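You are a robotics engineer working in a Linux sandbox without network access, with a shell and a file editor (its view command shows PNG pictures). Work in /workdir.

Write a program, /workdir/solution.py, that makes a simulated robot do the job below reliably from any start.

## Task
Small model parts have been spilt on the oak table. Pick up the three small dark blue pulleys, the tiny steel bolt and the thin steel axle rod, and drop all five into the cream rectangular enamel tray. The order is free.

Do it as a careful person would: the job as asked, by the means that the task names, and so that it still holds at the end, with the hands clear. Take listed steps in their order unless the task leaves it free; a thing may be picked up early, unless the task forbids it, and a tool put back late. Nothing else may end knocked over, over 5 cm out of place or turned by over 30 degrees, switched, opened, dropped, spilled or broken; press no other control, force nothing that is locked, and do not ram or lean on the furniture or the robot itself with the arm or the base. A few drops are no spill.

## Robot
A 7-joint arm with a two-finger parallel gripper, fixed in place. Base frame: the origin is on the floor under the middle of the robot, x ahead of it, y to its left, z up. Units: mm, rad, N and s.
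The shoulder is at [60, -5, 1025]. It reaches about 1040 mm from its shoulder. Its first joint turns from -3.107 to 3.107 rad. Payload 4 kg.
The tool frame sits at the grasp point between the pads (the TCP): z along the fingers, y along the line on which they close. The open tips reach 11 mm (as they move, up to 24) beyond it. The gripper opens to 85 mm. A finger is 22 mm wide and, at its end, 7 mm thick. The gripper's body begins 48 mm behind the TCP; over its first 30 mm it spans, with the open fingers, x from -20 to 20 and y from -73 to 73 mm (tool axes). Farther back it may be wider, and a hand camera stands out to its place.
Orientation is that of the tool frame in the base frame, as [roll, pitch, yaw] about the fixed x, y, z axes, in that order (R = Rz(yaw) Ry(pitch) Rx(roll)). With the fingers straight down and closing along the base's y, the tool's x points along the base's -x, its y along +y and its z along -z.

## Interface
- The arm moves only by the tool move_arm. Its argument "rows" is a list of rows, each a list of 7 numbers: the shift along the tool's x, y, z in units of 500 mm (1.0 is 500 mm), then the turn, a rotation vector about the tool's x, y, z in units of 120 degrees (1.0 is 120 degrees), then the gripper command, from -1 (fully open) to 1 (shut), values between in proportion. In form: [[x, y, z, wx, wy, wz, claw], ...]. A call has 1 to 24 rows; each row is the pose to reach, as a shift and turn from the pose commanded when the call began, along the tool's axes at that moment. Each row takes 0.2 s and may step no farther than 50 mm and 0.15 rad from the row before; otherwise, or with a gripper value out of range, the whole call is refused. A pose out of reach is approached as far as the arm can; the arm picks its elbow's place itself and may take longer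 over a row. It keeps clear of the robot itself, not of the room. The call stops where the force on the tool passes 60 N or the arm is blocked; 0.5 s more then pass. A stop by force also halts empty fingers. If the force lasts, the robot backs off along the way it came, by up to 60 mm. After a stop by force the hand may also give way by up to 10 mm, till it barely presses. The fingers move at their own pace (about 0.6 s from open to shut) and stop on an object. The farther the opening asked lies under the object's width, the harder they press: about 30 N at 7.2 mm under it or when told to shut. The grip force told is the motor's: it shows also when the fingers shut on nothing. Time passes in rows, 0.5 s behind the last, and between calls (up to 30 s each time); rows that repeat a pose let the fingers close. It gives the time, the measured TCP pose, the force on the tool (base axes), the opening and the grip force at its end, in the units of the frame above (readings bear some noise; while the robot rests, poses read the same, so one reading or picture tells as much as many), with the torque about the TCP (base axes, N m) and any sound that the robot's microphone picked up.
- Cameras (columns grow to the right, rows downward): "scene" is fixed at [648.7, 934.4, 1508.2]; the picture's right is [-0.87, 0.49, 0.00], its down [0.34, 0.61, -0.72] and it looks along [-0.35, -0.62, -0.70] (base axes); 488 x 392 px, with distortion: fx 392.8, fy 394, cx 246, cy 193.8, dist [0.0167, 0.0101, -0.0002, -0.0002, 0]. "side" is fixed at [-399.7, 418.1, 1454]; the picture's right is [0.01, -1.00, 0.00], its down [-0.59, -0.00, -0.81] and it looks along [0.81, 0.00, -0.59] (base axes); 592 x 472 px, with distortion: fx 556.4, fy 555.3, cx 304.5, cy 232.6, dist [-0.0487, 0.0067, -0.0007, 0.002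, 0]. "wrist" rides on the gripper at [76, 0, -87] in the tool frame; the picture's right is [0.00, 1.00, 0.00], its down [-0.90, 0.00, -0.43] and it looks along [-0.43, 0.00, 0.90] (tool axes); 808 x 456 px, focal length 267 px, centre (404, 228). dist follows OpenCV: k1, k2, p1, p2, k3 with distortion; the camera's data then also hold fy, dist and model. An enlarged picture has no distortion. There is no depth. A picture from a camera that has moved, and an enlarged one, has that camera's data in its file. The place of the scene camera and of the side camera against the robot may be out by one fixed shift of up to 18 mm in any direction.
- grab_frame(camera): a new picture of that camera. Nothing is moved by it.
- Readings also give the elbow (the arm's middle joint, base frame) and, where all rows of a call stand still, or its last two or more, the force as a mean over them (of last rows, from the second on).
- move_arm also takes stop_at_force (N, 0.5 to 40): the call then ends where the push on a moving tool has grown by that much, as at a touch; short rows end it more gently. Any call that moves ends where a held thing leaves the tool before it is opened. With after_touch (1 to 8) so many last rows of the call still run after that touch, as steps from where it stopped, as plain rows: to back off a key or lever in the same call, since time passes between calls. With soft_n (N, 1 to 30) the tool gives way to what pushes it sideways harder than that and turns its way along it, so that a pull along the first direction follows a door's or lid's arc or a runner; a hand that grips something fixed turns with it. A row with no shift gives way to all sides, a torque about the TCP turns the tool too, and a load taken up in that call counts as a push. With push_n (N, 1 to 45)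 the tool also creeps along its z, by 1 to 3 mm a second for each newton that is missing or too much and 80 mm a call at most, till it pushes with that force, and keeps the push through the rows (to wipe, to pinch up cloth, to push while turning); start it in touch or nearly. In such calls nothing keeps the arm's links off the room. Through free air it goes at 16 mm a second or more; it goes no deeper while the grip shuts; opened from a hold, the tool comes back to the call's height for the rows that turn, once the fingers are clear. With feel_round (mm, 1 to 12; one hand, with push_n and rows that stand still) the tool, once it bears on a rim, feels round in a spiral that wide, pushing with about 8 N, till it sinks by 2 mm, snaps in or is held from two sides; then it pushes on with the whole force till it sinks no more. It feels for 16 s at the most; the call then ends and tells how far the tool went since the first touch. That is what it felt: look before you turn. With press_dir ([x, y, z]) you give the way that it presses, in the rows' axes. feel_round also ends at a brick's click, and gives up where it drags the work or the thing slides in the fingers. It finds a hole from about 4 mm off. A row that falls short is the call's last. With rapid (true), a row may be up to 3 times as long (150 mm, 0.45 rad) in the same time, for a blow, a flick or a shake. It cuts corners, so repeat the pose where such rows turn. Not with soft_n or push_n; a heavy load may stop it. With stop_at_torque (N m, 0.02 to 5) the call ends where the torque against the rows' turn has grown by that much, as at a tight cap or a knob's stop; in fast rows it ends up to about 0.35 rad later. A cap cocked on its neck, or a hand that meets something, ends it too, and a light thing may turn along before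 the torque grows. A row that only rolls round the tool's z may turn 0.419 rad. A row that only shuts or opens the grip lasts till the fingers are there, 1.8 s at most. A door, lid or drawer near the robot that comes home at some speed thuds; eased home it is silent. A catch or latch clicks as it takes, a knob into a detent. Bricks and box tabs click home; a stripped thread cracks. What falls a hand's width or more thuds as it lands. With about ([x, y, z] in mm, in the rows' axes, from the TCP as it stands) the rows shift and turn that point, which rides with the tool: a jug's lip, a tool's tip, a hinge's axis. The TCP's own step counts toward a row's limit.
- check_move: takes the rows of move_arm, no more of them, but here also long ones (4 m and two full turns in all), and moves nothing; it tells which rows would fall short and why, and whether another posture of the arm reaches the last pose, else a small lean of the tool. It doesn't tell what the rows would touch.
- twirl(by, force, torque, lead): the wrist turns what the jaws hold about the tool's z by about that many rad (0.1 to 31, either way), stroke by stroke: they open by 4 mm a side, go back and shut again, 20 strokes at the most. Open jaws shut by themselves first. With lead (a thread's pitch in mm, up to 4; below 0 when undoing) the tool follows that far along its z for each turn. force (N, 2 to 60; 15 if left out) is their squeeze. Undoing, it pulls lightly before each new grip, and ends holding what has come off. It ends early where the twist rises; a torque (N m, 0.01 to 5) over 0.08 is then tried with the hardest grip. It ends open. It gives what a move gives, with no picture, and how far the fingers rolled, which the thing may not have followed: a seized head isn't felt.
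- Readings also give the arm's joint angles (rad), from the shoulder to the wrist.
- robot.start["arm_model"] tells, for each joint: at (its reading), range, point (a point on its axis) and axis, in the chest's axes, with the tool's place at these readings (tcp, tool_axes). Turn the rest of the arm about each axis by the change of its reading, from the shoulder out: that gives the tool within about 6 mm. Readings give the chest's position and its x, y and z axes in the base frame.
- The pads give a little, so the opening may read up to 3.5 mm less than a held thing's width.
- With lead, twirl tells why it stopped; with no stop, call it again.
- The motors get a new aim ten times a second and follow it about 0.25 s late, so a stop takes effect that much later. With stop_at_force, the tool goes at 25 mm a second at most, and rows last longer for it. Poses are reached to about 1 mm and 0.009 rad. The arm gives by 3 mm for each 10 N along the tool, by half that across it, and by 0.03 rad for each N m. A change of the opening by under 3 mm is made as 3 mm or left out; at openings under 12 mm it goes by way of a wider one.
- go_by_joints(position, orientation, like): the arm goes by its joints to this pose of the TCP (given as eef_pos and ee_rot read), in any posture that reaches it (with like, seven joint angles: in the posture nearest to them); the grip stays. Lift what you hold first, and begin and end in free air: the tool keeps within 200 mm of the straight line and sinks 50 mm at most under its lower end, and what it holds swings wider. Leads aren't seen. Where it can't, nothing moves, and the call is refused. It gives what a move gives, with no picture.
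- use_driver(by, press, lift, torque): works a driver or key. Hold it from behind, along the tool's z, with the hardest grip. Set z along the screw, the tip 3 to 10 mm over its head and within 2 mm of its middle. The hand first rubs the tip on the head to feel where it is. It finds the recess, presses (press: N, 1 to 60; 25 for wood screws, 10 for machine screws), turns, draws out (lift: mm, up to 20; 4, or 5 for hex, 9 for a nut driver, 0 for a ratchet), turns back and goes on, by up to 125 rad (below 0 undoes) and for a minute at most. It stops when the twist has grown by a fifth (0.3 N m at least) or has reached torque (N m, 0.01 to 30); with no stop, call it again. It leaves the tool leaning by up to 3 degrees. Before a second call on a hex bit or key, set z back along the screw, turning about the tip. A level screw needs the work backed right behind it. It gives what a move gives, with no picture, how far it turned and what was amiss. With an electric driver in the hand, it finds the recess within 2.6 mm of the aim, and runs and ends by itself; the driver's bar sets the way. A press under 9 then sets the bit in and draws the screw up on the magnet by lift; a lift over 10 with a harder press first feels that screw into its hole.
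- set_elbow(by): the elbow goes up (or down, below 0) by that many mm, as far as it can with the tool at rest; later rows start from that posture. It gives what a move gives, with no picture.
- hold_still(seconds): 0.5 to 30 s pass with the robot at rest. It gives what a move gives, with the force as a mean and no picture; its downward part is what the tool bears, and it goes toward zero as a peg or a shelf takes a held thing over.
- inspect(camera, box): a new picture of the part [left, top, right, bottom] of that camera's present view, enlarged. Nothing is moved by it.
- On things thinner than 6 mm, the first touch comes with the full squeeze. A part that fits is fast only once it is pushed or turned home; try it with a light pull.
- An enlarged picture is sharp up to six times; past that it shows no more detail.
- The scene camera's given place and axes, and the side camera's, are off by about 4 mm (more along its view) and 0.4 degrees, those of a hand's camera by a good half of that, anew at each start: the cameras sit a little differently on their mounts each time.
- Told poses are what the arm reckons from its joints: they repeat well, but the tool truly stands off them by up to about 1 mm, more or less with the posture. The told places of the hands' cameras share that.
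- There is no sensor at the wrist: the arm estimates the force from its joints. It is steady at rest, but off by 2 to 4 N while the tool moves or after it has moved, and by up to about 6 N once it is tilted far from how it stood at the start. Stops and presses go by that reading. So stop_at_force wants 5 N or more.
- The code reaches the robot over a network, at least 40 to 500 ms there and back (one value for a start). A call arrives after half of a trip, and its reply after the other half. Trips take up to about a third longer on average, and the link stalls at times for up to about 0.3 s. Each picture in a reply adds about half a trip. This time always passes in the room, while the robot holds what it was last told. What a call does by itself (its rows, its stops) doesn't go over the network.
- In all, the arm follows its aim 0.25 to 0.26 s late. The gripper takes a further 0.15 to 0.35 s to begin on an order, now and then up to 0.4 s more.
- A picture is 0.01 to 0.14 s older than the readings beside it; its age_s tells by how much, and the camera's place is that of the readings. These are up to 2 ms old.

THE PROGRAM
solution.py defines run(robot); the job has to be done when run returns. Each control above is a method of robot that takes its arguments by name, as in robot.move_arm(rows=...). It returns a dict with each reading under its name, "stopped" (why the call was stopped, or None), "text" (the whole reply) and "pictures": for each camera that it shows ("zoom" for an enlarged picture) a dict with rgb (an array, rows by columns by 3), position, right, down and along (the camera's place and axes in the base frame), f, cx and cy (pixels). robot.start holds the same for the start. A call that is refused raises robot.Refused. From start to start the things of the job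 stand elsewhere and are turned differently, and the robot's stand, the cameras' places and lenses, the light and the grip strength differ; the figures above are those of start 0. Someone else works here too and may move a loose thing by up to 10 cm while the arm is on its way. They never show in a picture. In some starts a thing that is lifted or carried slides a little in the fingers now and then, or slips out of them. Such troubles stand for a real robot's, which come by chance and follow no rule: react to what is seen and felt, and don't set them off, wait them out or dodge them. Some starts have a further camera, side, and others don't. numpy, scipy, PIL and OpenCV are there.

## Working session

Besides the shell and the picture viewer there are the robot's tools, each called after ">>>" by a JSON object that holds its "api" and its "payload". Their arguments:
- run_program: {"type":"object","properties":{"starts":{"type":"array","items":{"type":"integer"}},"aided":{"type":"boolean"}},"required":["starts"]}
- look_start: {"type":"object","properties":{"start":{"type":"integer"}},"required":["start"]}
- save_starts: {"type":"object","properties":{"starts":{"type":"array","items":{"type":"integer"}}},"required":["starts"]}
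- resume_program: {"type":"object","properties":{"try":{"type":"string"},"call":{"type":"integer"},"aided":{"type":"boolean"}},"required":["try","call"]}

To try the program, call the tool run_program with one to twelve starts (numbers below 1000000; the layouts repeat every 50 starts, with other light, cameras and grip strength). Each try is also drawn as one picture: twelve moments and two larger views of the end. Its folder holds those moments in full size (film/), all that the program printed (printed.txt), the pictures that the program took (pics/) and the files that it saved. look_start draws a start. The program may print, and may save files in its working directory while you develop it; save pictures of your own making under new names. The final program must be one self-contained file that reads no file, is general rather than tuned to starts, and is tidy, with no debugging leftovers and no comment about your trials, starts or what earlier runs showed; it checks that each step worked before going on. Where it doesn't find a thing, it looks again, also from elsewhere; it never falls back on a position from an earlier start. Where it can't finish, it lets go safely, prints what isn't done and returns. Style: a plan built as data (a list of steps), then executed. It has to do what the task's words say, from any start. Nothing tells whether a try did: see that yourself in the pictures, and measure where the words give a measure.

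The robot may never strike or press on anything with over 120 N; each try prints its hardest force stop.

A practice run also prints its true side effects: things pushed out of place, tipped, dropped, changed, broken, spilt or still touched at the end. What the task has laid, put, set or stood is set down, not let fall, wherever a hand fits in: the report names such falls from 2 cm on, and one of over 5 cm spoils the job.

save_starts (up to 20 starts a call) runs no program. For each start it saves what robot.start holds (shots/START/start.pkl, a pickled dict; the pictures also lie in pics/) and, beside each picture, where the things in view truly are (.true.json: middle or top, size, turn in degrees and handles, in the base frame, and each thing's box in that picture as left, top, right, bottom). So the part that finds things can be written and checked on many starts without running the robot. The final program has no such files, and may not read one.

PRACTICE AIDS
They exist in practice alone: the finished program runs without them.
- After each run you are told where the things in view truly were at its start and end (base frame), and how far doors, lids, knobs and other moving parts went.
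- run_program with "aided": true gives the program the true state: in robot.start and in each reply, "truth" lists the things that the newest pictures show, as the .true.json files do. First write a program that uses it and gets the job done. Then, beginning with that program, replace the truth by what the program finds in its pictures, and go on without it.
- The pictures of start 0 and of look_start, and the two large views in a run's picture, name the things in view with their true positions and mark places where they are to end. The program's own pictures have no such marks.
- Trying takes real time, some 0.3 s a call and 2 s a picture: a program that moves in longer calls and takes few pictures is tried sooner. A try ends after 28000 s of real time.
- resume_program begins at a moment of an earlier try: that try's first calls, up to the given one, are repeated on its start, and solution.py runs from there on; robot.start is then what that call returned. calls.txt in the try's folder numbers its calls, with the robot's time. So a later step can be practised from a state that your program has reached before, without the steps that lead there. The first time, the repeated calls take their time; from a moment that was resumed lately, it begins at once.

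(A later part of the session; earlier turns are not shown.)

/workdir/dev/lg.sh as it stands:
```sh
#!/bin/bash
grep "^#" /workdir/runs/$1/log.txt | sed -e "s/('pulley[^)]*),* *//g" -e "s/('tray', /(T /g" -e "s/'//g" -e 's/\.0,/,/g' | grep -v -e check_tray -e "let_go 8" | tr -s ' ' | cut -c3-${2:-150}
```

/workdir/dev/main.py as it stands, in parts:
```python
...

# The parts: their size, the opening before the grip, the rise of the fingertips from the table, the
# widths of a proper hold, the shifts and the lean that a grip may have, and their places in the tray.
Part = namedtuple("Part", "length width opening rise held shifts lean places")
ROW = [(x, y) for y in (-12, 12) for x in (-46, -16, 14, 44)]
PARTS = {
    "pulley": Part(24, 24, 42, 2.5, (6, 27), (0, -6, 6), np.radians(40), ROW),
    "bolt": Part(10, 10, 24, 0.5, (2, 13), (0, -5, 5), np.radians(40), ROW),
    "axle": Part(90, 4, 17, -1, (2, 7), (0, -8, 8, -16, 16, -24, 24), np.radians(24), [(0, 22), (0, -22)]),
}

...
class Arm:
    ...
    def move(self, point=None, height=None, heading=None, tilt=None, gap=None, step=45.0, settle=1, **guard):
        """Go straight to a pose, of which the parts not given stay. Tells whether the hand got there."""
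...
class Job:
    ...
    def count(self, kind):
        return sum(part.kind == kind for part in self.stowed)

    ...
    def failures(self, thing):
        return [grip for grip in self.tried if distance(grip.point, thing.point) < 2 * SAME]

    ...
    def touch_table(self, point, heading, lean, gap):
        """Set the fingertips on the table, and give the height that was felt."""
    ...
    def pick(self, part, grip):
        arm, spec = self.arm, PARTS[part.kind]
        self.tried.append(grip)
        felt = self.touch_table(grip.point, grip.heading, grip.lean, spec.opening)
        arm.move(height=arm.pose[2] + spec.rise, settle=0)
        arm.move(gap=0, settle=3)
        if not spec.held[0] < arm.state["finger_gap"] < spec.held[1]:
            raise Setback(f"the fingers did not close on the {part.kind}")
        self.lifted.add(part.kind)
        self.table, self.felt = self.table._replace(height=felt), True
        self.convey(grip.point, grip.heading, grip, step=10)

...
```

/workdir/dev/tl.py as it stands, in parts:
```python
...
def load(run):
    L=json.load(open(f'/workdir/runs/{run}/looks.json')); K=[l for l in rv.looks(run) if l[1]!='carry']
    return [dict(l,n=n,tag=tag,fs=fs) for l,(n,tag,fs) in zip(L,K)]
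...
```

```bash
cd /workdir; for f in runs/01[4-9]*/log.txt runs/02*/log.txt; do awk -v f=$f '/^# pick \[.bolt/{b=1;next} /^#/{b=0} b&&/claw 0.44 F/{z=$0} b&&/rows 1 claw 0.44/{p=$0} b&&/rows 4 claw 1.00/{print f, p, "||", $0; b=0}' $f; done | sed -e 's/runs.//; s/.log.txt//; s/rows [0-9]* claw [0-9.]*//g; s/t[0-9.]* //g' | tr -s ' ' | cut -c1-150 | tail -60
```

```text
018_star103 [481. 315.3 784.1] gap 24.1 f [0.1 0.3 0.1] || 104 [481.1 315.4 784.4] gap 10.4 f [0.3 0.1 0.4] 
018_star127 [456.8 314.9 784.2] gap 24.1 f [-0.7 0.9 -0.7] || 128 [456.8 315. 784.5] gap 10.4 f [-0.1 1.6 0.2] 
019_star85 [753.1 183.9 784.1] gap 24.0 f [-1.2 -2.2 1.1] || 86 [753.5 183.5 786.2] gap 4.0 f [-0.4 -2.3 3.5] 
019_star107 [511. 309.9 783.7] gap 24.0 f [-0.8 -0.7 2.5] || 108 [511.1 309.9 784. ] gap 8.0 f [-0.8 -0.6 2.5] 
019_star287 [584.9 202.8 783.8] gap 24.3 f [-0.6 0.8 0.7] || 288 [585.7 203. 786.2] gap 3.4 f [ 0.2 -0.9 4.7] 
019_star85 [693.2 356.9 784.8] gap 24.1 f [ 0.4 -0.3 1.3] || 86 [692.7 357. 786.7] gap 4.0 f [ 0.9 -1.1 2.7] 
019_star109 [692.6 95.1 784.1] gap 24.0 f [-0.6 -0.5 2. ] || 110 [692.6 95.1 784.4] gap 7.2 f [-0.6 -0.9 2.5] 
019_star123 [507. 426.4 784.1] gap 24.0 f [-0.4 -0.2 2.3] || 124 [507. 426.4 784.4] gap 8.0 f [-0.7 0. 1.8] 
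019_star135 [503.6 434.3 783.8] gap 23.5 f [0.3 0. 1.2] || 136 [503.7 434.5 784.5] gap 8.0 f [ 0.7 -0.4 0.8] 
019_star75 [469.7 339.5 784.1] gap 24.0 f [ 0.6 -0.7 1.7] || 76 [469.7 339.5 784.3] gap 7.2 f [ 0.6 -0.9 1.1] 
019_star69 [729.5 222.6 783.3] gap 24.0 f [-0.4 -1.3 0.1] || 70 [729.9 223.1 785.5] gap 3.9 f [-0.2 -0.4 2.4] 
019_star151 [529.1 348.2 783.3] gap 24.0 f [ 0.5 -2.2 -2.1] || 152 [529.4 348.4 785.6] gap 3.6 f [0.2 0.6 3.3] 
021_star55 [753.3 184.3 784.4] gap 24.0 f [-0.6 -1.5 0.7] || 56 [753.7 184.8 786.3] gap 4.0 f [-0.2 -1. 5. ] 
021_star71 [512.5 251. 783.9] gap 24.0 f [-2.5 -0.4 0.3] || 72 [512.5 251.5 784.3] gap 8.0 f [-1.4 -1. 0. ] 
021_star83 [501.7 253.8 783.8] gap 24.0 f [ 0.7 -1.1 0.8] || 84 [501.7 254.3 784.4] gap 8.0 f [ 0.9 -1.3 0.7] 
021_star95 [504.9 249.5 783.7] gap 24.0 f [-1. -0.6 0.7] || 96 [505.1 249.3 784.3] gap 8.0 f [-0.7 -0.3 2.6] 
021_star67 [693.5 357.1 784.6] gap 24.1 f [1.6 1.3 1.5] || 68 [694.1 357.6 786.8] gap 4.0 f [ 1.3 -1. 3.1] 
021_star83 [494.9 399.3 784.1] gap 24.1 f [0.7 0.5 0.6] || 84 [494.9 399.3 784.4] gap 7.3 f [ 1.3 -0.7 0.8] 
021_star95 [493.9 402.1 784. ] gap 24.1 f [-0.8 1.2 1.5] || 96 [494.5 402.7 786.4] gap 4.0 f [-0.1 -0.5 2.7] 
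021_star75 [728.9 223.4 783.1] gap 24.0 f [ 0.4 -1.4 -1.2] || 76 [729.8 223.8 785.6] gap 3.9 f [ 1.1 -1.2 0.2] 
021_star72 [587.1 309.2 783.9] gap 24.0 f [ 1. -0.5 2.9] || 73 [587.7 309.2 786.1] gap 4.0 f [ 0.7 -0.6 4.9] 
021_star86 [574.9 302.9 783.8] gap 24.0 f [ 2.2 -0.8 1.5] || 87 [575. 302.9 784.1] gap 8.8 f [ 2.1 -0.7 2. ] 
021_star100 [577.1 332.3 783.9] gap 24.0 f [ 0.8 -1.6 2.9] || 101 [577.1 332.3 784.1] gap 8.8 f [ 0.2 -1.5 1.9] 
021_star87 [654.6 233.7 784.5] gap 24.1 f [ 1.4 -2.2 1.3] || 88 [654.7 233.7 785. ] gap 7.9 f [ 1.1 -1.7 1.2] 
021_star90 [665.4 210.6 783.8] gap 24.1 f [ 0.4 -0.7 1.8] || 91 [665.1 210.6 784.6] gap 8.1 f [ 0.2 -0.3 2.4] 
022_star122 [651.1 235.1 783.8] gap 24.1 f [ 0.8 -0.2 0. ] || 123 [651.2 235.1 784.3] gap 8.1 f [2. 0.6 0.1] 
022_star99 [668.4 211.2 784.1] gap 24.1 f [ 0.7 -1.4 -1.2] || 100 [668.5 211.3 784.5] gap 8.1 f [ 0.5 -1.7 -1.7] 
022_star57 [441.4 510.2 784.3] gap 23.9 f [-0.6 1.9 0.3] || 58 [441.6 510.8 787.1] gap 4.1 f [0. 1.5 2.8] 
022_star69 [419.4 491.5 784.4] gap 23.9 f [ 0.3 -0.1 1. ] || 70 [419.7 491.4 785.1] gap 8.0 f [ 0.1 -0.1 1.4] 
022_star81 [421.4 489.6 784.5] gap 23.9 f [-1. -0.5 0.9] || 82 [421.7 490.2 786.6] gap 4.1 f [-0.7 -0.2 4.9] 
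022_star47 [614.4 373.7 784.4] gap 24.0 f [-0.6 -0.3 2.1] || 48 [614.5 373.9 784.6] gap 7.9 f [-0.1 -0.5 2. ] 
022_star59 [602.8 361.7 784.4] gap 23.6 f [-0.9 0.9 1.7] || 60 [603.5 362.2 786.9] gap 4.0 f [-0.2 0. 5.4] 
022_star55 [536.4 175.1 784.1] gap 24.0 f [0.6 0.5 0.8] || 56 [536.4 175.1 784.4] gap 8.0 f [ 0.8 -0.1 1.2] 
022_star69 [447.3 317.4 784.2] gap 23.6 f [-0.2 0.9 2.4] || 70 [446.9 317.4 784.5] gap 8.0 f [-0.2 1.6 2.5] 
022_star73 [728.9 201.4 784.1] gap 24.0 f [-0.1 0.1 0.6] || 74 [729.4 201.4 786.6] gap 4.1 f [ 0.3 -0.3 2.5] 
022_star39 [598.1 287. 783.9] gap 24.0 f [0.2 0.5 1.2] || 40 [599. 287.7 786.1] gap 3.6 f [0.2 1.2 3.1] 
022_star49 [667.1 422.4 785.3] gap 24.0 f [ 0.5 -0.2 -0.8] || 50 [667. 422.8 786.1] gap 4.0 f [ 1.1 -0.3 -0.4] 
023_star131 [651. 234.9 783.5] gap 24.1 f [ 0.2 -1.1 0.4] || 132 [650.8 235.2 784.3] gap 8.1 f [ 0.4 -2.7 0.5] 
023_star39 [668.6 211.2 784. ] gap 24.1 f [0.5 1.8 0.6] || 40 [668.6 211.2 784.7] gap 8.1 f [0.7 2.3 2. ] 
023_star55 [501.2 279.1 784. ] gap 24.4 f [ 0.6 1.7 -0.2] || 56 [501.3 279.1 784.3] gap 7.2 f [ 0.5 1.9 -0.2] 
023_star57 [438.3 509.5 784.2] gap 24.0 f [1.2 0. 1. ] || 58 [438.6 509.9 786.8] gap 4.0 f [0.6 0.3 3.2] 
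023_star69 [415.2 491.6 784.3] gap 24.0 f [ 1.8 -0.8 1.3] || 70 [415.6 491.5 784.6] gap 8.0 f [ 2.1 -1.1 0.2] 
023_star47 [609.7 371.6 784.1] gap 24.2 f [-1.2 0.3 1.7] || 48 [609.8 371.6 784.6] gap 8.2 f [-1.6 0.6 1.8] 
023_star59 [596.1 336.2 784.2] gap 24.2 f [-1.7 -0.3 0.5] || 60 [596.1 336.2 784.5] gap 7.0 f [-1. 0.4 0.9] 
023_star55 [533.4 175.4 783.9] gap 24.0 f [1.3 0.5 0.3] || 56 [533.3 175.1 784.8] gap 8.0 f [1.1 0. 1.7] 
023_star71 [487.8 323.7 783.9] gap 24.0 f [1. 1.6 0.9] || 72 [487.8 323.8 784.2] gap 8.8 f [1.1 1.7 1.2] 
023_star83 [466.5 342.1 784. ] gap 23.6 f [0. 1.8 1.5] || 84 [466.5 342.1 784.2] gap 8.4 f [0.4 1. 1.5] 
023_star47 [614. 374.8 784.3] gap 24.0 f [ 0.2 -0.3 0.8] || 48 [613.8 374.4 784.9] gap 7.9 f [ 1. -1.2 1.2] 
023_star61 [609.9 350.2 784.5] gap 23.6 f [-1.2 0.1 3.2] || 62 [609.9 350.2 784.7] gap 7.2 f [-0.9 0.2 3.7] 
024_star43 [446.9 272.6 783.8] gap 24.1 f [1.3 0.9 0.1] || 44 [447. 273.3 786.3] gap 3.6 f [ 1.9 -0.1 3.8] 
024_star43 [654.3 371.9 784.3] gap 24.1 f [-0.3 1.2 1.6] || 44 [654.3 372.4 786.8] gap 4.1 f [-0.6 0.8 0.8] stopped in row 3: the force on the tool pa
024_star43 [473.7 337.4 784.7] gap 23.9 f [1.9 0.1 1. ] || 44 [473.7 337.4 784.6] gap 0.0 f [3.2 1.5 0.4] 
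024_star54 [472.4 407.7 784.5] gap 23.9 f [1.9 1.2 1.5] || 55 [472.8 408.6 787.6] gap 3.7 f [0.1 1.3 1.9] 
024_star43 [679.9 136.6 783.9] gap 24.0 f [-1. -2.2 0.6] || 44 [680.5 136.6 786.2] gap 4.0 f [-1.1 -2.1 5.9] 
024_star43 [729.2 197.5 783.8] gap 24.1 f [ 1.3 0.9 -0.7] || 44 [729.1 197.5 783.8] gap 0.0 f [ 2. 1.2 -0.8] 
024_star54 [754.7 134.4 784. ] gap 24.1 f [ 1.6 -1.6 0.4] || 55 [755.4 134.7 786.2] gap 4.1 f [ 1.8 -1.1 3.2] 
024_star43 [593.6 289.2 783.9] gap 23.9 f [-1.4 -0.5 0.4] || 44 [593.6 288.8 784.5] gap 7.1 f [-1. -0.1 -0.3] 
024_star59 [519.5 308.8 783.9] gap 23.9 f [-1.7 -1.3 -0.7] || 60 [519.6 308.8 784.1] gap 8.8 f [-1.4 -1.4 -0.7] 
024_star43 [651.7 24.3 783.7] gap 24.0 f [-2. -1.1 -0.2] || 44 [652.1 24.4 786.3] gap 3.6 f [-2.4 -1.9 2.6] 
024_star59 [478.4 273.8 783.7] gap 24.1 f [ 0.4 -1.5 2.4] || 60 [478.6 274.4 786.1] gap 4.1 f [ 0.6 -0.6 5.6] 
```

```bash
cd /workdir; python3 - <<'E'
import json,glob
n=0
for f in sorted(glob.glob('shots/*/pics/*wrist*.true.json'))+sorted(glob.glob('shots/*/pics/*side*.true.json')):
    d=json.load(open(f))
    L=d if isinstance(d,list) else d.get('things',d)
    for t in L:
        if 'small steel bolt' in str(t.get('name','')):
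            print(f,t); n+=1
    if n>5: break
E
grep -h "force stops" -r runs/*/printed.txt | head
```

```text
shots/1/pics/000_wrist.true.json {'name': 'small steel bolt', 'centre': [752.0, 184.0, 764.0], 'size': [8.0, 7.0, 9.0], 'yaw': -9.0, 'tilt': 0, 'foot_top_z': [760.0, 769.0]}
shots/12/pics/000_wrist.true.json {'name': 'small steel bolt', 'centre': [667.0, 208.0, 764.0], 'size': [8.0, 7.0, 9.0], 'yaw': 46.0, 'tilt': 0, 'foot_top_z': [760.0, 769.0]}
shots/13/pics/000_wrist.true.json {'name': 'small steel bolt', 'centre': [437.0, 509.0, 764.0], 'size': [8.0, 7.0, 9.0], 'yaw': 162.0, 'tilt': 0, 'foot_top_z': [760.0, 769.0], 'box': [576, 172, 585, 179]}
shots/18/pics/000_wrist.true.json {'name': 'small steel bolt', 'centre': [675.0, 428.0, 764.0], 'size': [8.0, 7.0, 9.0], 'yaw': -179.0, 'tilt': 0, 'foot_top_z': [760.0, 769.0]}
shots/22/pics/000_wrist.true.json {'name': 'small steel bolt', 'centre': [687.0, 147.0, 764.0], 'size': [8.0, 7.0, 9.0], 'yaw': 87.0, 'tilt': 0, 'foot_top_z': [760.0, 769.0]}
shots/23/pics/000_wrist.true.json {'name': 'small steel bolt', 'centre': [675.0, 414.0, 764.0], 'size': [8.0, 7.0, 9.0], 'yaw': 93.0, 'tilt': 0, 'foot_top_z': [760.0, 769.0]}
```

```bash
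cd /workdir; python3 - <<'E'
import glob,re,collections
C=collections.Counter()
for f in sorted(glob.glob('runs/*/log.txt')):
    r=int(f.split('/')[1][:3])
    if r in (18,19,20,21,22,23) or r<12: continue
    L=open(f).read().split('\n')
    i=0;first=True
    while i<len(L):
        if L[i].startswith("# pick ['bolt") or L[i].startswith("# pick bolt"):
            g=[];j=i+1
            while j<len(L) and not L[j].startswith('# let_go') and not L[j].startswith('# look'):
                m=re.search(r'claw 1.00 .*gap ([\d.-]+)',L[j])
                if m: g.append(float(m.group(1)))
                j+=1
            if g:
                kind='miss' if g[0]<2 else 'shank' if g[0]<5 else 'head'
                C[kind,'first' if first else 'later','lost' if g[-1]<1.5 else 'kept']+=1
                if g[0]>=2: first=False
                if g[0]>=2 and (abs(g[-1]-g[0])>0.6): print(f,g)
        i+=1
for k in sorted(C): print(k,C[k])
E
```

```text
runs/015_start25/log.txt [8.0, 8.0, 4.0]
runs/015_start26/log.txt [7.2, 7.2, 3.6]
runs/016_start69/log.txt [7.0, 7.0, 3.8]
runs/017_start123/log.txt [6.8, 6.8, 6.8, 0.0]
runs/024_start167/log.txt [7.1, 7.1, 7.1, 0.0]
('head', 'first', 'kept') 16
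('head', 'first', 'lost') 2
('head', 'later', 'kept') 18
('miss', 'first', 'lost') 2
('miss', 'later', 'lost') 3
('shank', 'first', 'kept') 24
('shank', 'later', 'kept') 4
```

```bash
cd /workdir; cp dev/main.py dev/main_v7.py; python3 - <<'E'
p='dev/main.py'; s=open(p).read()
def rep(a,b):
    global s
    assert s.count(a)==1,(a,s.count(a))
    s=s.replace(a,b)
rep('''# The parts: their size, the opening before the grip, the rise of the fingertips from the table, the
# widths of a proper hold, the shifts and the lean that a grip may have, and their places in the tray.
Part = namedtuple("Part", "length width opening rise held shifts lean places")
''','''# The parts: their size, the opening before the grip, the widths of a proper hold, the shifts and the lean
# that a grip may have, and their places in the tray. Of the two rises of the fingertips from the table the
# first is for an untouched part: a standing bolt is taken by its shank, a fallen one lower down.
Part = namedtuple("Part", "length width opening held shifts lean places rises")
''')
rep('''    "pulley": Part(24, 24, 42, 2.5, (6, 27), (0, -6, 6), np.radians(40), ROW),
    "bolt": Part(10, 10, 24, 0.5, (2, 13), (0, -5, 5), np.radians(40), ROW),
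    "axle": Part(90, 4, 17, -1, (2, 7), (0, -8, 8, -16, 16, -24, 24), np.radians(24), [(0, 22), (0, -22)]),
''','''    "pulley": Part(24, 24, 42, (6, 27), (0, -6, 6), np.radians(40), ROW, (2.5, 2.5)),
    "bolt": Part(10, 10, 24, (2, 13), (0, -5, 5), np.radians(40), ROW, (3.5, 0.5)),
    "axle": Part(90, 4, 17, (2, 7), (0, -8, 8, -16, 16, -24, 24), np.radians(24), [(0, 22), (0, -22)], (-1, -1)),
''')
rep('''        self.tried.append(grip)
        felt = self.touch_table(grip.point, grip.heading, grip.lean, spec.opening)
        arm.move(height=arm.pose[2] + spec.rise, settle=0)
''','''        touched = part.kind in self.lifted or len(self.failures(part)) > 0
        self.tried.append(grip)
        felt = self.touch_table(grip.point, grip.heading, grip.lean, spec.opening)
        arm.move(height=arm.pose[2] + spec.rises[touched], settle=0)
''')
open(p,'w').write(s)
E
cat dev/main.py dev/log.py > solution.py; python3 -c "import solution"; grep -h "^# pick \['bolt" runs/01[4-7]*/log.txt runs/024*/log.txt | cut -c1-110; grep -l "^# pick \['bolt.*, -\?0\.[1-9][0-9]*, [-0-9.]*\]$" runs/01[4-9]*/log.txt runs/02*/log.txt
```

```text
# pick ['bolt', [612.8, 84.99], 0.0, 0.77] [[616.7, 88.12], 0.68, 0.0, 5.0]
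# pick ['bolt', [528.59, 756.09], 0.0, 0.47] [[529.83, 758.09], 1.02, 0.49, 2.36]
# pick ['bolt', [528.92, 757.24], 0.0, 0.48] [[535.72, 768.21], 1.02, 0.53, 12.91]
# pick ['bolt', [529.47, 758.06], 0.0, 0.47] [[531.51, 759.98], 0.75, 0.52, 2.8]
# pick ['bolt', [529.81, 758.7], 0.0, 0.48] [[533.66, 771.49], 1.28, 0.56, 13.35]
# pick ['bolt', [530.26, 759.32], 0.0, 0.45] [[543.27, 766.31], 0.49, 0.65, 14.77]
# pick ['bolt', [530.11, 760.12], 0.0, 0.48] [[530.24, 764.38], 1.54, 0.62, 4.27]
# pick ['bolt', [530.94, 760.35], 0.0, 0.46] [[540.75, 769.57], 0.75, 0.56, 13.46]
# pick ['bolt', [531.11, 761.62], 0.0, 0.45] [[531.56, 776.56], 1.54, 0.66, 14.95]
# pick ['bolt', [531.9, 762.1], 0.0, 0.47] [[538.85, 773.32], 1.02, 0.55, 13.19]
# pick ['bolt', [532.68, 762.84], 0.0, 0.48] [[545.97, 769.97], 0.49, 0.67, 15.08]
# pick ['bolt', [532.98, 763.21], 0.0, 0.47] [[533.45, 778.31], 1.54, 0.67, 15.11]
# pick ['bolt', [533.25, 764.24], 0.0, 0.49] [[540.26, 775.57], 1.02, 0.56, 13.33]
# pick ['bolt', [533.36, 763.84], 0.0, 0.47] [[537.42, 766.02], 0.49, 0.64, 4.61]
# pick ['bolt', [777.27, 230.32], 0.0, 0.86] [[778.54, 230.73], 0.31, 0.09, 1.34]
# pick ['bolt', [522.17, 419.01], 0.0, 0.72] [[523.7, 423.77], 1.26, 0.0, 5.0]
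# pick ['bolt', [602.22, 489.42], 0.0, 0.9] [[602.45, 489.63], 0.73, 0.02, 0.31]
# pick ['bolt', [516.71, 396.52], 0.0, 0.61] [[516.71, 396.52], -0.33, 0.0, 0.0]
# pick ['bolt', [687.86, 145.89], 0.0, 0.88] [[687.86, 145.89], 0.23, 0.0, 0.0]
# pick ['bolt', [677.65, 416.27], 0.0, 0.86] [[674.11, 413.89], 0.59, 0.05, -4.27]
# pick ['bolt', [593.73, 279.87], 0.0, 0.86] [[593.73, 279.87], 0.48, 0.0, 0.0]
# pick ['bolt', [566.0, 323.0], 0.4, 0.9] [[566.0, 323.0], 0.57, 0.0, 0.0]
# pick ['bolt', [384.0, 482.0], 1.5, 0.9] [[384.0, 482.0], 0.98, 0.0, 0.0]
# pick ['bolt', [458.0, 434.0], 2.6, 0.9] [[462.22, 436.68], 0.57, 0.0, 5.0]
# pick ['bolt', [509.0, 331.0], 1.57, 0.9] [[513.02, 333.97], 0.64, 0.0, 5.0]
# pick ['bolt', [705.0, 277.0], -1.38, 0.9] [[705.0, 277.0], 0.41, 0.0, 0.0]
# pick ['bolt', [614.0, 286.0], -1.34, 0.9] [[614.0, 286.0], 0.48, 0.0, 0.0]
# pick ['bolt', [448.0, 349.0], -1.31, 0.9] [[443.11, 347.96], 0.21, 0.0, -5.0]
# pick ['bolt', [472.0, 435.0], -1.27, 0.9] [[470.57, 439.79], 1.86, 0.0, 5.0]
# pick ['bolt', [549.0, 188.0], 2.71, 0.9] [[549.0, 188.0], 0.37, 0.0, 0.0]
# pick ['bolt', [441.0, 404.0], 3.3, 0.9] [[441.0, 404.0], 0.81, 0.0, 0.0]
# pick ['bolt', [313.0, 586.0], 3.26, 0.9] [[313.0, 586.0], 1.16, 0.0, 0.0]
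# pick ['bolt', [437.0, 472.0], 0.99, 0.9] [[439.97, 467.98], 2.21, 0.0, -5.0]
# pick ['bolt', [479.0, 270.0], 1.47, 0.9] [[479.0, 270.0], 0.57, 0.0, 0.0]
# pick ['bolt', [543.0, 418.0], 2.44, 0.9] [[543.0, 418.0], 0.71, 0.0, 0.0]
# pick ['bolt', [348.0, 443.0], 3.16, 0.9] [[343.11, 441.96], 0.21, 0.0, -5.0]
# pick ['bolt', [471.0, 468.0], 3.94, 0.9] [[471.0, 468.0], 0.33, 0.0, 0.0]
# pick ['bolt', [611.98, 90.36], 0.0, 0.93] [[615.85, 93.52], 0.69, 0.0, 5.0]
# pick ['bolt', [601.21, 488.35], 0.0, 0.89] [[601.39, 488.5], 0.73, 0.02, 0.24]
# pick ['bolt', [355.89, 541.15], 0.0, 0.4] [[355.89, 541.15], 1.07, 0.0, 0.0]
# pick ['bolt', [493.47, 330.4], 0.0, 0.82] [[493.47, 330.4], -0.4, 0.0, 0.0]
# pick ['bolt', [685.34, 148.33], 0.0, 0.92] [[685.34, 148.33], 0.23, 0.0, 0.0]
# pick ['bolt', [675.81, 414.91], 0.0, 0.89] [[676.51, 415.37], 0.59, 0.06, 0.84]
# pick ['bolt', [465.19, 392.79], 0.0, 0.81] [[465.19, 392.79], 0.77, 0.0, 0.0]
# pick ['bolt', [574.13, 250.53], 0.0, 0.78] [[574.13, 250.53], 1.5, 0.0, 0.0]
# pick ['bolt', [600.87, 273.23], 0.0, 0.95] [[600.87, 273.23], 0.47, 0.0, 0.0]
# pick ['bolt', [587.38, 349.18], 0.0, 0.93] [[587.38, 349.18], -0.2, 0.0, 0.0]
# pick ['bolt', [418.08, 321.12], 0.0, 0.94] [[418.08, 321.12], 0.99, 0.0, 0.0]
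# pick ['bolt', [702.21, 274.21], 0.0, 0.91] [[702.21, 274.21], 0.4, 0.0, 0.0]
# pick ['bolt', [454.13, 336.23], 0.0, 0.94] [[454.13, 336.23], 0.44, 0.0, 0.0]
# pick ['bolt', [649.38, 456.81], 0.0, 0.68] [[655.68, 457.67], 0.14, 0.09, 6.36]
# pick ['bolt', [649.4, 456.71], 0.0, 0.69] [[655.7, 457.57], 0.14, 0.09, 6.36]
# pick ['bolt', [649.64, 456.17], 0.0, 0.66] [[652.05, 462.06], 1.18, 0.09, 6.36]
# pick ['bolt', [601.06, 493.45], 0.0, 0.92] [[601.35, 493.71], 0.74, 0.03, 0.39]
# pick ['bolt', [687.33, 145.18], 0.0, 0.96] [[687.33, 145.18], 0.23, 0.0, 0.0]
# pick ['bolt', [673.84, 412.84], 0.0, 0.8] [[674.43, 413.23], 0.59, 0.05, 0.71]
# pick ['bolt', [596.58, 280.25], 0.0, 0.97] [[596.58, 280.25], 0.48, 0.0, 0.0]
# pick ['bolt', [706.99, 275.98], 0.0, 0.91] [[706.99, 275.98], 0.4, 0.0, 0.0]
# pick ['bolt', [656.64, 23.92], 0.0, 0.96] [[656.64, 23.92], 0.04, 0.0, 0.0]
# pick ['bolt', [775.32, 228.19], 0.0, 0.9] [[776.47, 228.56], 0.31, 0.08, 1.2]
# pick ['bolt', [563.94, 319.72], 0.0, 0.91] [[563.94, 319.72], 0.57, 0.0, 0.0]
# pick ['bolt', [547.8, 189.8], 0.0, 0.97] [[547.8, 189.8], 0.37, 0.0, 0.0]
# pick ['bolt', [477.58, 270.08], 0.0, 0.93] [[477.58, 270.08], 0.57, 0.0, 0.0]
# pick ['bolt', [447.12, 272.97], 0.0, 0.97] [[447.12, 272.97], 0.77, 0.0, 0.0]
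# pick ['bolt', [654.43, 372.34], 0.0, 0.9] [[654.43, 372.34], 0.61, 0.0, 0.0]
# pick ['bolt', [474.28, 337.64], 0.0, 0.97] [[474.28, 337.64], 0.61, 0.0, 0.0]
# pick ['bolt', [472.21, 407.77], 0.0, 0.94] [[472.21, 407.77], 0.87, 0.0, 0.0]
# pick ['bolt', [680.41, 137.06], 0.0, 0.91] [[680.41, 137.06], 0.13, 0.0, 0.0]
# pick ['bolt', [728.9, 197.64], 0.0, 0.93] [[728.9, 197.64], 0.2, 0.0, 0.0]
# pick ['bolt', [755.0, 134.59], 0.0, 0.95] [[755.0, 134.59], 0.2, 0.0, 0.0]
# pick ['bolt', [593.48, 288.94], 0.0, 0.92] [[593.48, 288.94], 0.4, 0.0, 0.0]
# pick ['bolt', [519.25, 309.01], 0.0, 0.89] [[519.25, 309.01], 0.66, 0.0, 0.0]
# pick ['bolt', [651.7, 24.39], 0.0, 0.94] [[651.7, 24.39], 0.13, 0.0, 0.0]
# pick ['bolt', [477.99, 273.81], 0.0, 0.94] [[477.99, 273.81], 0.72, 0.0, 0.0]
runs/014_start19/log.txt
```

>>> {"api": "run_program", "payload": {"starts": [155,169,173,171,176,162]}}

```text
start 155: the program ran to its end; ended at 253 s after 110 calls; force stops 0; side effects: none; picture: runs/025_start155/film.png
truly, at the start (base frame, mm): small blue pulley middle [339.0, 420.0, 765.0], turned -146.0 degrees; enamel parts tray middle [503.0, 321.0, 772.0], turned 125.0 degrees; small blue pulley middle [832.0, 128.0, 765.0], turned 38.0 degrees; small blue pulley middle [111.0, 605.0, 765.0], turned 78.0 degrees; medium steel axle middle [762.0, -22.0, 762.0], turned -98.0 degrees
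truly, at the end (base frame, mm): small blue pulley middle [500.0, 303.0, 769.0], turned -76.0 degrees; enamel parts tray middle [503.0, 321.0, 772.0], turned 125.0 degrees; small blue pulley middle [518.0, 278.0, 769.0], turned 155.0 degrees; small blue pulley middle [484.0, 327.0, 769.0], turned 149.0 degrees; small steel bolt middle [466.0, 352.0, 768.0], turned -13.0 degrees; medium steel axle middle [522.0, 333.0, 766.0], turned 35.0 degrees; medium perforated strip middle [647.0, 435.0, 761.0], turned -41.0 degrees; brass flywheel middle [576.0, 548.0, 764.0], turned -45.0 degrees; knurled brush cap middle [807.0, 374.0, 814.0], turned -45.0 degrees; tie-on ticket middle [650.0, 548.0, 760.0], turned 160.0 degrees; electric motor shaft middle [806.0, 373.0, 792.0], turned to 0.0 degrees (shut 0.0, open 360.0); red thread middle [734.0, 522.0, 763.0]; electric motor middle [835.0, 362.0, 792.0], turned -45.0 degrees; grease brush middle [517.0, 661.0, 765.0], turned -37.0 degrees; electric motor reversing lever middle [863.0, 328.0, 799.0], turned to 0.0 degrees (shut 0.0, open 28.0)
truly, parts that move: electric motor shaft turns from 0 (shut) to 360 (open) degrees: 0 at the start, 0 to 0 on the way, 0 at the end; electric motor reversing lever turns from 0 (shut) to 28 (open) degrees: 0 at the start, 0 to 0 on the way, 0 at the end; nickel motor reversing lever turns from 0 (shut) to 24 (open) degrees: -0 at the start, -0 to -0 on the way, -0 at the end; red motor reversing lever turns from 0 (shut) to 16 (open) degrees: -0 at the start, -0 to -0 on the way, -0 at the end; brown motor brake lever turns from 0 (shut) to 20 (open) degrees: -0 at the start, -0 to -0 on the way, -0 at the end; red motor brake lever turns from 0 (shut) to 14 (open) degrees: -0 at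 the start, -0 to -0 on the way, -0 at the end; nickel motor brake lever turns from 0 (shut) to 20 (open) degrees: -0 at the start, -0 to -0 on the way, -0 at the end
All five parts are seen lying in the tray.

start 169: the program ran to its end; ended at 261 s after 110 calls; force stops 0; side effects: none; picture: runs/025_start169/film.png
truly, at the start (base frame, mm): small blue pulley middle [368.0, 467.0, 765.0], turned -42.0 degrees; enamel parts tray middle [518.0, 248.0, 772.0], turned 160.0 degrees; small blue pulley middle [645.0, 387.0, 765.0], turned -15.0 degrees; small blue pulley middle [420.0, 533.0, 765.0], turned -117.0 degrees; small steel bolt middle [614.0, 86.0, 764.0], turned -90.0 degrees; medium steel axle middle [826.0, 181.0, 762.0], turned 104.0 degrees; medium perforated strip middle [611.0, 470.0, 761.0], turned -41.0 degrees; brass flywheel middle [541.0, 584.0, 764.0], turned -45.0 degrees
truly, at the end (base frame, mm): small blue pulley middle [536.0, 251.0, 769.0], turned -119.0 degrees; enamel parts tray middle [518.0, 248.0, 772.0], turned 160.0 degrees; small blue pulley middle [480.0, 271.0, 769.0], turned -59.0 degrees; small blue pulley middle [508.0, 261.0, 769.0], turned -174.0 degrees; small steel bolt middle [564.0, 242.0, 768.0], turned -152.0 degrees; medium steel axle middle [509.0, 225.0, 766.0], turned 69.0 degrees; medium perforated strip middle [611.0, 470.0, 761.0], turned -41.0 degrees; knurled brush cap middle [772.0, 409.0, 814.0], turned -45.0 degrees; electric motor shaft middle [771.0, 408.0, 792.0], turned to 0.0 degrees (shut 0.0, open 360.0); electric motor middle [800.0, 397.0, 792.0], turned -45.0 degrees; electric motor reversing lever middle [828.0, 363.0, 799.0], turned to 0.0 degrees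 (shut 0.0, open 28.0); outer terminal nut middle [826.0, 358.0, 774.0], turned to -0.0 degrees (shut 0.0, open 360.0); inner terminal nut middle [839.0, 371.0, 774.0], turned to 0.0 degrees (shut 0.0, open 360.0)
truly, parts that move: electric motor shaft turns from 0 (shut) to 360 (open) degrees: 0 at the start, 0 to 0 on the way, 0 at the end; electric motor reversing lever turns from 0 (shut) to 28 (open) degrees: 0 at the start, 0 to 0 on the way, 0 at the end; nickel motor reversing lever turns from 0 (shut) to 24 (open) degrees: -0 at the start, -0 to -0 on the way, -0 at the end; outer terminal nut turns from 0 (shut) to 360 (open) degrees: -0 at the start, -0 to -0 on the way, -0 at the end; inner terminal nut turns from 0 (shut) to 360 (open) degrees: 0 at the start, 0 to 0 on the way, 0 at the end; nickel motor brake lever turns from 0 (shut) to 20 (open) degrees: -0 at the start, -0 to -0 on the way, -0 at the end; brown motor brake lever turns from 0 (shut) to 20 (open) degrees: -0 at the start, -0 to -0 on the way, -0 at the end; crackle black clockwork motor drive shaft turns from 0 (shut) to 360 (open) degrees: 0 at the start, 0 to 0 on the way, 0 at the end
All five parts are seen lying in the tray.

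start 173: the program ran to its end; ended at 207 s after 106 calls; force stops 0; side effects: none; picture: runs/025_start173/film.png
truly, at the start (base frame, mm): small blue pulley middle [457.0, 603.0, 765.0], turned -81.0 degrees; enamel parts tray middle [587.0, 336.0, 772.0], turned 15.0 degrees; small blue pulley middle [632.0, 466.0, 765.0], turned 8.0 degrees; small blue pulley middle [499.0, 488.0, 765.0], turned -69.0 degrees; medium steel axle middle [687.0, 203.0, 762.0], turned -10.0 degrees; medium perforated strip middle [611.0, 541.0, 761.0], turned -41.0 degrees
truly, at the end (base frame, mm): small blue pulley middle [568.0, 345.0, 769.0], turned -128.0 degrees; enamel parts tray middle [587.0, 336.0, 772.0], turned 15.0 degrees; small blue pulley middle [540.0, 337.0, 769.0], turned -20.0 degrees; small blue pulley middle [597.0, 353.0, 769.0], turned -97.0 degrees; small steel bolt middle [627.0, 360.0, 768.0], turned 70.0 degrees; medium steel axle middle [591.0, 315.0, 766.0], turned -75.0 degrees; knurled brush cap middle [772.0, 480.0, 814.0], turned -45.0 degrees; electric motor shaft middle [771.0, 479.0, 792.0], turned to 0.0 degrees (shut 0.0, open 360.0); electric motor reversing lever middle [828.0, 434.0, 799.0], turned to 0.0 degrees (shut 0.0, open 28.0); electric motor middle [800.0, 468.0, 792.0], turned -45.0 degrees; medium perforated strip middle [611.0, 541.0, 761.0], turned -41.0 degrees; nickel motor reversing lever middle [869.0, 544.0, 856.0], turned to -0.0 degrees (shut 0.0, open 24.0); nickel motor brake lever middle [847.0, 534.0, 808.0], turned to -0.0 degrees (shut 0.0, open 20.0); brown motor brake lever middle [805.0, 588.0, 808.0], turned to -0.0 degrees (shut 0.0, open 20.0); red thread middle [699.0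, 628.0, 763.0]; red motor reversing lever middle [786.0, 642.0, 837.0], turned to -0.0 degrees (shut 0.0, open 16.0)
truly, parts that move: electric motor shaft turns from 0 (shut) to 360 (open) degrees: 0 at the start, 0 to 0 on the way, 0 at the end; electric motor reversing lever turns from 0 (shut) to 28 (open) degrees: 0 at the start, 0 to 0 on the way, 0 at the end; nickel motor reversing lever turns from 0 (shut) to 24 (open) degrees: -0 at the start, -0 to -0 on the way, -0 at the end; nickel motor brake lever turns from 0 (shut) to 20 (open) degrees: -0 at the start, -0 to -0 on the way, -0 at the end; brown motor brake lever turns from 0 (shut) to 20 (open) degrees: -0 at the start, -0 to -0 on the way, -0 at the end; red motor reversing lever turns from 0 (shut) to 16 (open) degrees: -0 at the start, -0 to -0 on the way, -0 at the end; red motor brake lever turns from 0 (shut) to 14 (open) degrees: -0 at the start, -0 to -0 on the way, -0 at the end; smooth black clockwork motor drive shaft turns from 0 (shut) to 360 (open) degrees: 0 at the start, 0 to 0 on the way, 0 at the end
All five parts are seen lying in the tray.

start 171: the program ran to its end; ended at 244 s after 124 calls; force stops 0; side effects: none; picture: runs/025_start171/film.png
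truly, at the start (base frame, mm): small blue pulley middle [377.0, 719.0, 765.0], turned 1.0 degrees; enamel parts tray middle [423.0, 451.0, 772.0], turned -43.0 degrees; small blue pulley middle [748.0, 318.0, 765.0], turned 21.0 degrees; small blue pulley middle [282.0, 608.0, 765.0], turned 129.0 degrees; medium steel axle middle [622.0, 255.0, 762.0], turned 38.0 degrees; medium perforated strip middle [611.0, 541.0, 761.0], turned -41.0 degrees; brass flywheel middle [541.0, 654.0, 764.0], turned -45.0 degrees
truly, at the end (base frame, mm): small blue pulley middle [419.0, 472.0, 769.0], turned 72.0 degrees; enamel parts tray middle [423.0, 451.0, 772.0], turned -43.0 degrees; small blue pulley middle [396.0, 493.0, 769.0], turned 142.0 degrees; small blue pulley middle [441.0, 451.0, 769.0], turned -168.0 degrees; small steel bolt middle [464.0, 431.0, 768.0], turned 136.0 degrees; medium steel axle middle [407.0, 437.0, 766.0], turned 47.0 degrees; medium perforated strip middle [611.0, 541.0, 761.0], turned -41.0 degrees; brass flywheel middle [541.0, 654.0, 764.0], turned -45.0 degrees; tie-on ticket middle [614.0, 654.0, 760.0], turned 160.0 degrees; knurled brush cap middle [772.0, 480.0, 814.0], turned -45.0 degrees; grease brush middle [482.0, 767.0, 765.0], turned -37.0 degrees; electric motor shaft middle [771.0, 479.0, 792.0], turned to 0.0 degrees (shut 0.0, open 360.0); red thread middle [699.0, 628.0, 763.0]
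truly, parts that move: electric motor shaft turns from 0 (shut) to 360 (open) degrees: 0 at the start, 0 to 0 on the way, 0 at the end; electric motor reversing lever turns from 0 (shut) to 28 (open) degrees: 0 at the start, 0 to 0 on the way, 0 at the end; nickel motor reversing lever turns from 0 (shut) to 24 (open) degrees: -0 at the start, -0 to -0 on the way, -0 at the end; nickel motor brake lever turns from 0 (shut) to 20 (open) degrees: -0 at the start, -0 to -0 on the way, -0 at the end; brown motor brake lever turns from 0 (shut) to 20 (open) degrees: -0 at the start, -0 to -0 on the way, -0 at the end; crackle black clockwork motor drive shaft turns from 0 (shut) to 360 (open) degrees: 0 at the start, 0 to 0 on the way, 0 at the end; smooth black clockwork motor drive shaft turns from 0 (shut) to 360 (open) degrees: 0 at the start, 0 to 0 on the way, 0 at the end; red motor brake lever turns from 0 (shut) to 14 (open) degrees: -0 at the start, -0 to -0 on the way, -0 at the end
axle: the fingers did not close on the axle
All five parts are seen lying in the tray.

start 176: the program ran to its end; ended at 225 s after 110 calls; force stops 0; side effects: none; picture: runs/025_start176/film.png
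truly, at the start (base frame, mm): small blue pulley middle [222.0, 478.0, 765.0], turned -89.0 degrees; enamel parts tray middle [529.0, 379.0, 772.0], turned 14.0 degrees; small blue pulley middle [602.0, 139.0, 765.0], turned 15.0 degrees; small blue pulley middle [175.0, 598.0, 765.0], turned 178.0 degrees; medium steel axle middle [752.0, 116.0, 762.0], turned 168.0 degrees
truly, at the end (base frame, mm): small blue pulley middle [482.0, 382.0, 769.0], turned -119.0 degrees; enamel parts tray middle [529.0, 379.0, 772.0], turned 14.0 degrees; small blue pulley middle [511.0, 389.0, 769.0], turned 14.0 degrees; small blue pulley middle [538.0, 397.0, 769.0], turned 122.0 degrees; small steel bolt middle [570.0, 405.0, 768.0], turned -169.0 degrees; medium steel axle middle [533.0, 360.0, 766.0], turned 105.0 degrees; medium perforated strip middle [611.0, 470.0, 761.0], turned -41.0 degrees; knurled brush cap middle [772.0, 409.0, 814.0], turned -45.0 degrees; electric motor shaft middle [771.0, 408.0, 792.0], turned to 0.0 degrees (shut 0.0, open 360.0); brass flywheel middle [541.0, 584.0, 764.0], turned -45.0 degrees; electric motor middle [800.0, 397.0, 792.0], turned -45.0 degrees; tie-on ticket middle [614.0, 584.0, 760.0], turned 160.0 degrees; electric motor reversing lever middle [828.0, 363.0, 799.0], turned to 0.0 degrees (shut 0.0, open 28.0); red thread middle [699.0, 557.0, 763.0]; brown motor brake lever middle [805.0, 518.0, 808.0], turned to -0.0 degrees (shut 0.0, open 20.0); red motor reversing lever middle [786.0, 571.0, 837.0], turned to -0.0 degrees (shut 0.0, open 16.0)
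truly, parts that move: electric motor shaft turns from 0 (shut) to 360 (open) degrees: 0 at the start, 0 to 0 on the way, 0 at the end; electric motor reversing lever turns from 0 (shut) to 28 (open) degrees: 0 at the start, 0 to 0 on the way, 0 at the end; nickel motor reversing lever turns from 0 (shut) to 24 (open) degrees: -0 at the start, -0 to -0 on the way, -0 at the end; nickel motor brake lever turns from 0 (shut) to 20 (open) degrees: -0 at the start, -0 to -0 on the way, -0 at the end; brown motor brake lever turns from 0 (shut) to 20 (open) degrees: -0 at the start, -0 to -0 on the way, -0 at the end; red motor reversing lever turns from 0 (shut) to 16 (open) degrees: -0 at the start, -0 to -0 on the way, -0 at the end; brown motor reversing lever turns from 0 (shut) to -24 (open) degrees: 0 at the start, 0 to 0 on the way, 0 at the end; red motor brake lever turns from 0 (shut) to 14 (open) degrees: -0 at the start, -0 to -0 on the way, -0 at the end
All five parts are seen lying in the tray.

start 162: the program ran to its end; ended at 268 s after 126 calls; force stops 0; side effects: none; picture: runs/025_start162/film.png
truly, at the start (base frame, mm): small blue pulley middle [164.0, 625.0, 765.0], turned -119.0 degrees; enamel parts tray middle [390.0, 328.0, 772.0], turned -45.0 degrees; small blue pulley middle [501.0, 171.0, 765.0], turned 22.0 degrees; small blue pulley middle [131.0, 572.0, 765.0], turned -155.0 degrees; small steel bolt middle [667.0, 208.0, 764.0], turned 46.0 degrees; medium steel axle middle [591.0, 176.0, 762.0], turned 9.0 degrees
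truly, at the end (base frame, mm): small blue pulley middle [387.0, 313.0, 769.0], turned -65.0 degrees; enamel parts tray middle [390.0, 328.0, 772.0], turned -45.0 degrees; small blue pulley middle [408.0, 292.0, 769.0], turned 145.0 degrees; small blue pulley middle [366.0, 333.0, 769.0], turned -112.0 degrees; small steel bolt middle [345.0, 355.0, 768.0], turned 167.0 degrees; medium steel axle middle [402.0, 346.0, 766.0], turned 45.0 degrees; medium perforated strip middle [541.0, 470.0, 761.0], turned -41.0 degrees; brass flywheel middle [470.0, 584.0, 764.0], turned -45.0 degrees; electric motor shaft middle [700.0, 408.0, 792.0], turned to 0.0 degrees (shut 0.0, open 360.0); tie-on ticket middle [544.0, 584.0, 760.0], turned 160.0 degrees; electric motor middle [729.0, 397.0, 792.0], turned -45.0 degrees
truly, parts that move: electric motor shaft turns from 0 (shut) to 360 (open) degrees: 0 at the start, 0 to 0 on the way, 0 at the end; electric motor reversing lever turns from 0 (shut) to 28 (open) degrees: 0 at the start, 0 to 0 on the way, 0 at the end; nickel motor reversing lever turns from 0 (shut) to 24 (open) degrees: -0 at the start, -0 to -0 on the way, -0 at the end; brown motor brake lever turns from 0 (shut) to 20 (open) degrees: -0 at the start, -0 to -0 on the way, -0 at the end; red motor reversing lever turns from 0 (shut) to 16 (open) degrees: -0 at the start, -0 to -0 on the way, -0 at the end; nickel motor brake lever turns from 0 (shut) to 20 (open) degrees: -0 at the start, -0 to -0 on the way, -0 at the end; brown motor reversing lever turns from 0 (shut) to -24 (open) degrees: 0 at the start, 0 to 0 on the way, 0 at the end; smooth black clockwork motor drive shaft turns from 0 (shut) to 360 (open) degrees: 0 at the start, 0 to 0 on the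 way, 0 at the end
axle: the part slipped from the fingers
All five parts are seen lying in the tray.
```

```bash
cd /workdir; for f in runs/025*/log.txt; do awk -v f=$f '/^# pick \[.bolt/{b=1;print $0;next} /^#/{b=0} b&&/claw 0.44 F/{z=$0} b&&/rows 1 claw 0.44/{p=$0} b&&/rows 4 claw 1.00/{print f, substr(z,1,50), "||", p, "||", $0; b=0}' $f; done | sed -e 's/runs.//; s/.log.txt//; s/rows [0-9]* claw [0-9.]*//g; s/ t[0-9.]* //g' | tr -s ' ' | cut -c1-190; for r in 155 169 173 171 176 162; do grep "^# look.*cmp" runs/025_start$r/log.txt | grep -o "('\(bolt\|axle\)[^)]*)" | tr '\n' ' '; echo; done; dev/lg.sh 025_start162 | head -24
```

```text
# pick ['bolt', [654.36, 372.37], 0.0, 0.9] [[654.36, 372.37], 0.61, 0.0, 0.0]
025_start155 42 F [654.5 372.9 784.3] || 43 [654.8 373. 787.5] gap 24.1 f [-2.5 0. 2.4] || 44 [654.8 371.9 787.2] gap 4.1 f [-0.8 0.2 1. ] 
# pick ['bolt', [664.78, 210.42], 0.0, 0.94] [[664.78, 210.42], 0.26, 0.0, 0.0]
025_start162 58 F [664.8 210.9 784.7] || 59 [665.3 211.1 787.9] gap 23.9 f [0.3 0.9 1.6] || 60 [665.3 211.1 787.8] gap 3.7 f [0.2 0.9 1.5] 
# pick ['bolt', [613.19, 85.83], 0.0, 0.95] [[616.97, 89.1], 0.71, 0.0, 5.0]
025_start169 42 F [617.2 89.1 784. ] || 43 [617.5 89.5 787.1] gap 24.1 f [-0.2 1.1 -1.4] || 44 [617.4 89.5 786.7] gap 4.0 f [-0.4 1.3 -1.3] 
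# pick ['bolt', [601.44, 492.16], 0.0, 0.94] [[598.13, 488.62], 0.82, 0.01, -4.84]
025_start171 56 F [597. 487.6 784.4] || 57 [597. 487.7 787.9] gap 24.1 f [ 1.7 -1.7 1.4] || 58 [597. 487.7 788. ] gap 3.6 f [ 1.6 -1.7 1.6] 
# pick ['bolt', [675.34, 414.57], 0.0, 0.89] [[676.07, 414.99], 0.52, 0.06, 0.84]
025_start173 42 F [673.9 413. 784.7] g || 43 [674.2 412.9 787.9] gap 23.9 f [-0.1 -0.5 2.1] || 44 [674.2 412.9 787.8] gap 3.9 f [-0.1 -0.3 2.5] 
# pick ['bolt', [704.48, 278.7], 0.0, 0.93] [[704.48, 278.7], 0.27, 0.0, 0.0]
025_start176 42 F [703.7 278.3 783.6] g || 43 [703.6 278.1 786.9] gap 24.0 f [-1.7 -0.1 0.1] || 44 [703.6 278.1 786.8] gap 3.5 f [-1.7 0. 0.1] 
('axle', 522.0, 333.0, 0.95) ('bolt', 467.0, 351.0, 1.0) ('axle', 521.0, 332.0, 0.45) 
('axle', 508.0, 224.0, 0.89) ('bolt', 562.0, 240.0, 0.99) ('axle', 505.0, 224.0, 0.45) 
('axle', 589.0, 315.0, 0.71) ('bolt', 624.0, 360.0, 0.83) ('axle', 588.0, 314.0, 0.34) ('axle', 593.0, 316.0, 0.39) ('axle', 588.0, 315.0, 0.47) 
('axle', 405.0, 439.0, 0.95) ('axle', 406.0, 437.0, 0.69) ('bolt', 463.0, 432.0, 1.0) ('axle', 402.0, 442.0, 0.35) ('axle', 406.0, 438.0, 0.52) 
('axle', 531.0, 361.0, 0.85) ('bolt', 566.0, 406.0, 0.95) ('axle', 411.0, 408.0, 0.41) ('axle', 530.0, 361.0, 0.41) 
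('axle', 399.0, 346.0, 0.97) ('bolt', 341.0, 356.0, 1.0) ('axle', 399.0, 344.0, 0.4) ('axle', 399.0, 345.0, 0.34) ('axle', 399.0, 345.0, 0.77) 
look 8 [110. 729.] 450 [(bolt, 235, 736, 0.42)] 
look 11 [336. 502.] 450 [(T 386, 330, 0.63), (bolt, 347, 398, 0.48)] 
look 14 [563. 276.] 450 [(T 388, 328, 0.73), (axle, 587, 175, 0.78), (bolt, 664, 208, 0.97)] 
look 17 [789. 50.] 450 [(bolt, 759, 210, 0.35)] 
look 19 [388. 328.] 330 [(T 388, 329, 1.12), ] 
look 21 [587. 175.] 235 [(axle, 588, 174, 0.73), (bolt, 665, 206, 0.97)] 
pick [axle, [588.48, 173.56], -1.41, 0.73] [[588.48, 173.56], 1.73, 0, 0]
deliver axle [[588.48, 173.56], 1.73, 0, 0]
let_go 1
look 32 [586. 175.] 235 [(bolt, 665, 205, 0.97), (bolt, 529, 219, 0.44)] 
look 35 [586. 175.] 450 [(axle, 529, 218, 0.75), (bolt, 663, 208, 0.92)] 
look 37 [529. 218.] 235 [(axle, 532, 215, 0.86), (bolt, 666, 205, 0.97)] 
pick [axle, [531.73, 214.83], -1.25, 0.86] [[524.2, 237.61], 1.89, 0, 24]
deliver axle [[524.2, 237.61], 1.89, 0, 24]
look 53 [388. 328.] 330 [(axle, 399, 346, 0.97), ] cmp
look 55 [665. 206.] 235 [(bolt, 665, 210, 0.94)] 
pick [bolt, [664.78, 210.42], 0, 0.94] [[664.78, 210.42], 0.26, 0, 0.0]
deliver bolt [[664.78, 210.42], 0.26, 0, 0.0]
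look 71 [388. 328.] 330 [(bolt, 341, 356, 1.0), ] cmp
look 73 [127. 572.] 235 [] 
pick [pulley, [128.28, 571.27], 0, 0.9] [[128.28, 571.27], 1.57, 0, 0.0]
deliver pulley [[128.28, 571.27], 1.57, 0, 0.0]
look 89 [388. 328.] 330 [(axle, 399, 344, 0.4)] cmp
look 91 [161. 625.] 235 [] 
```

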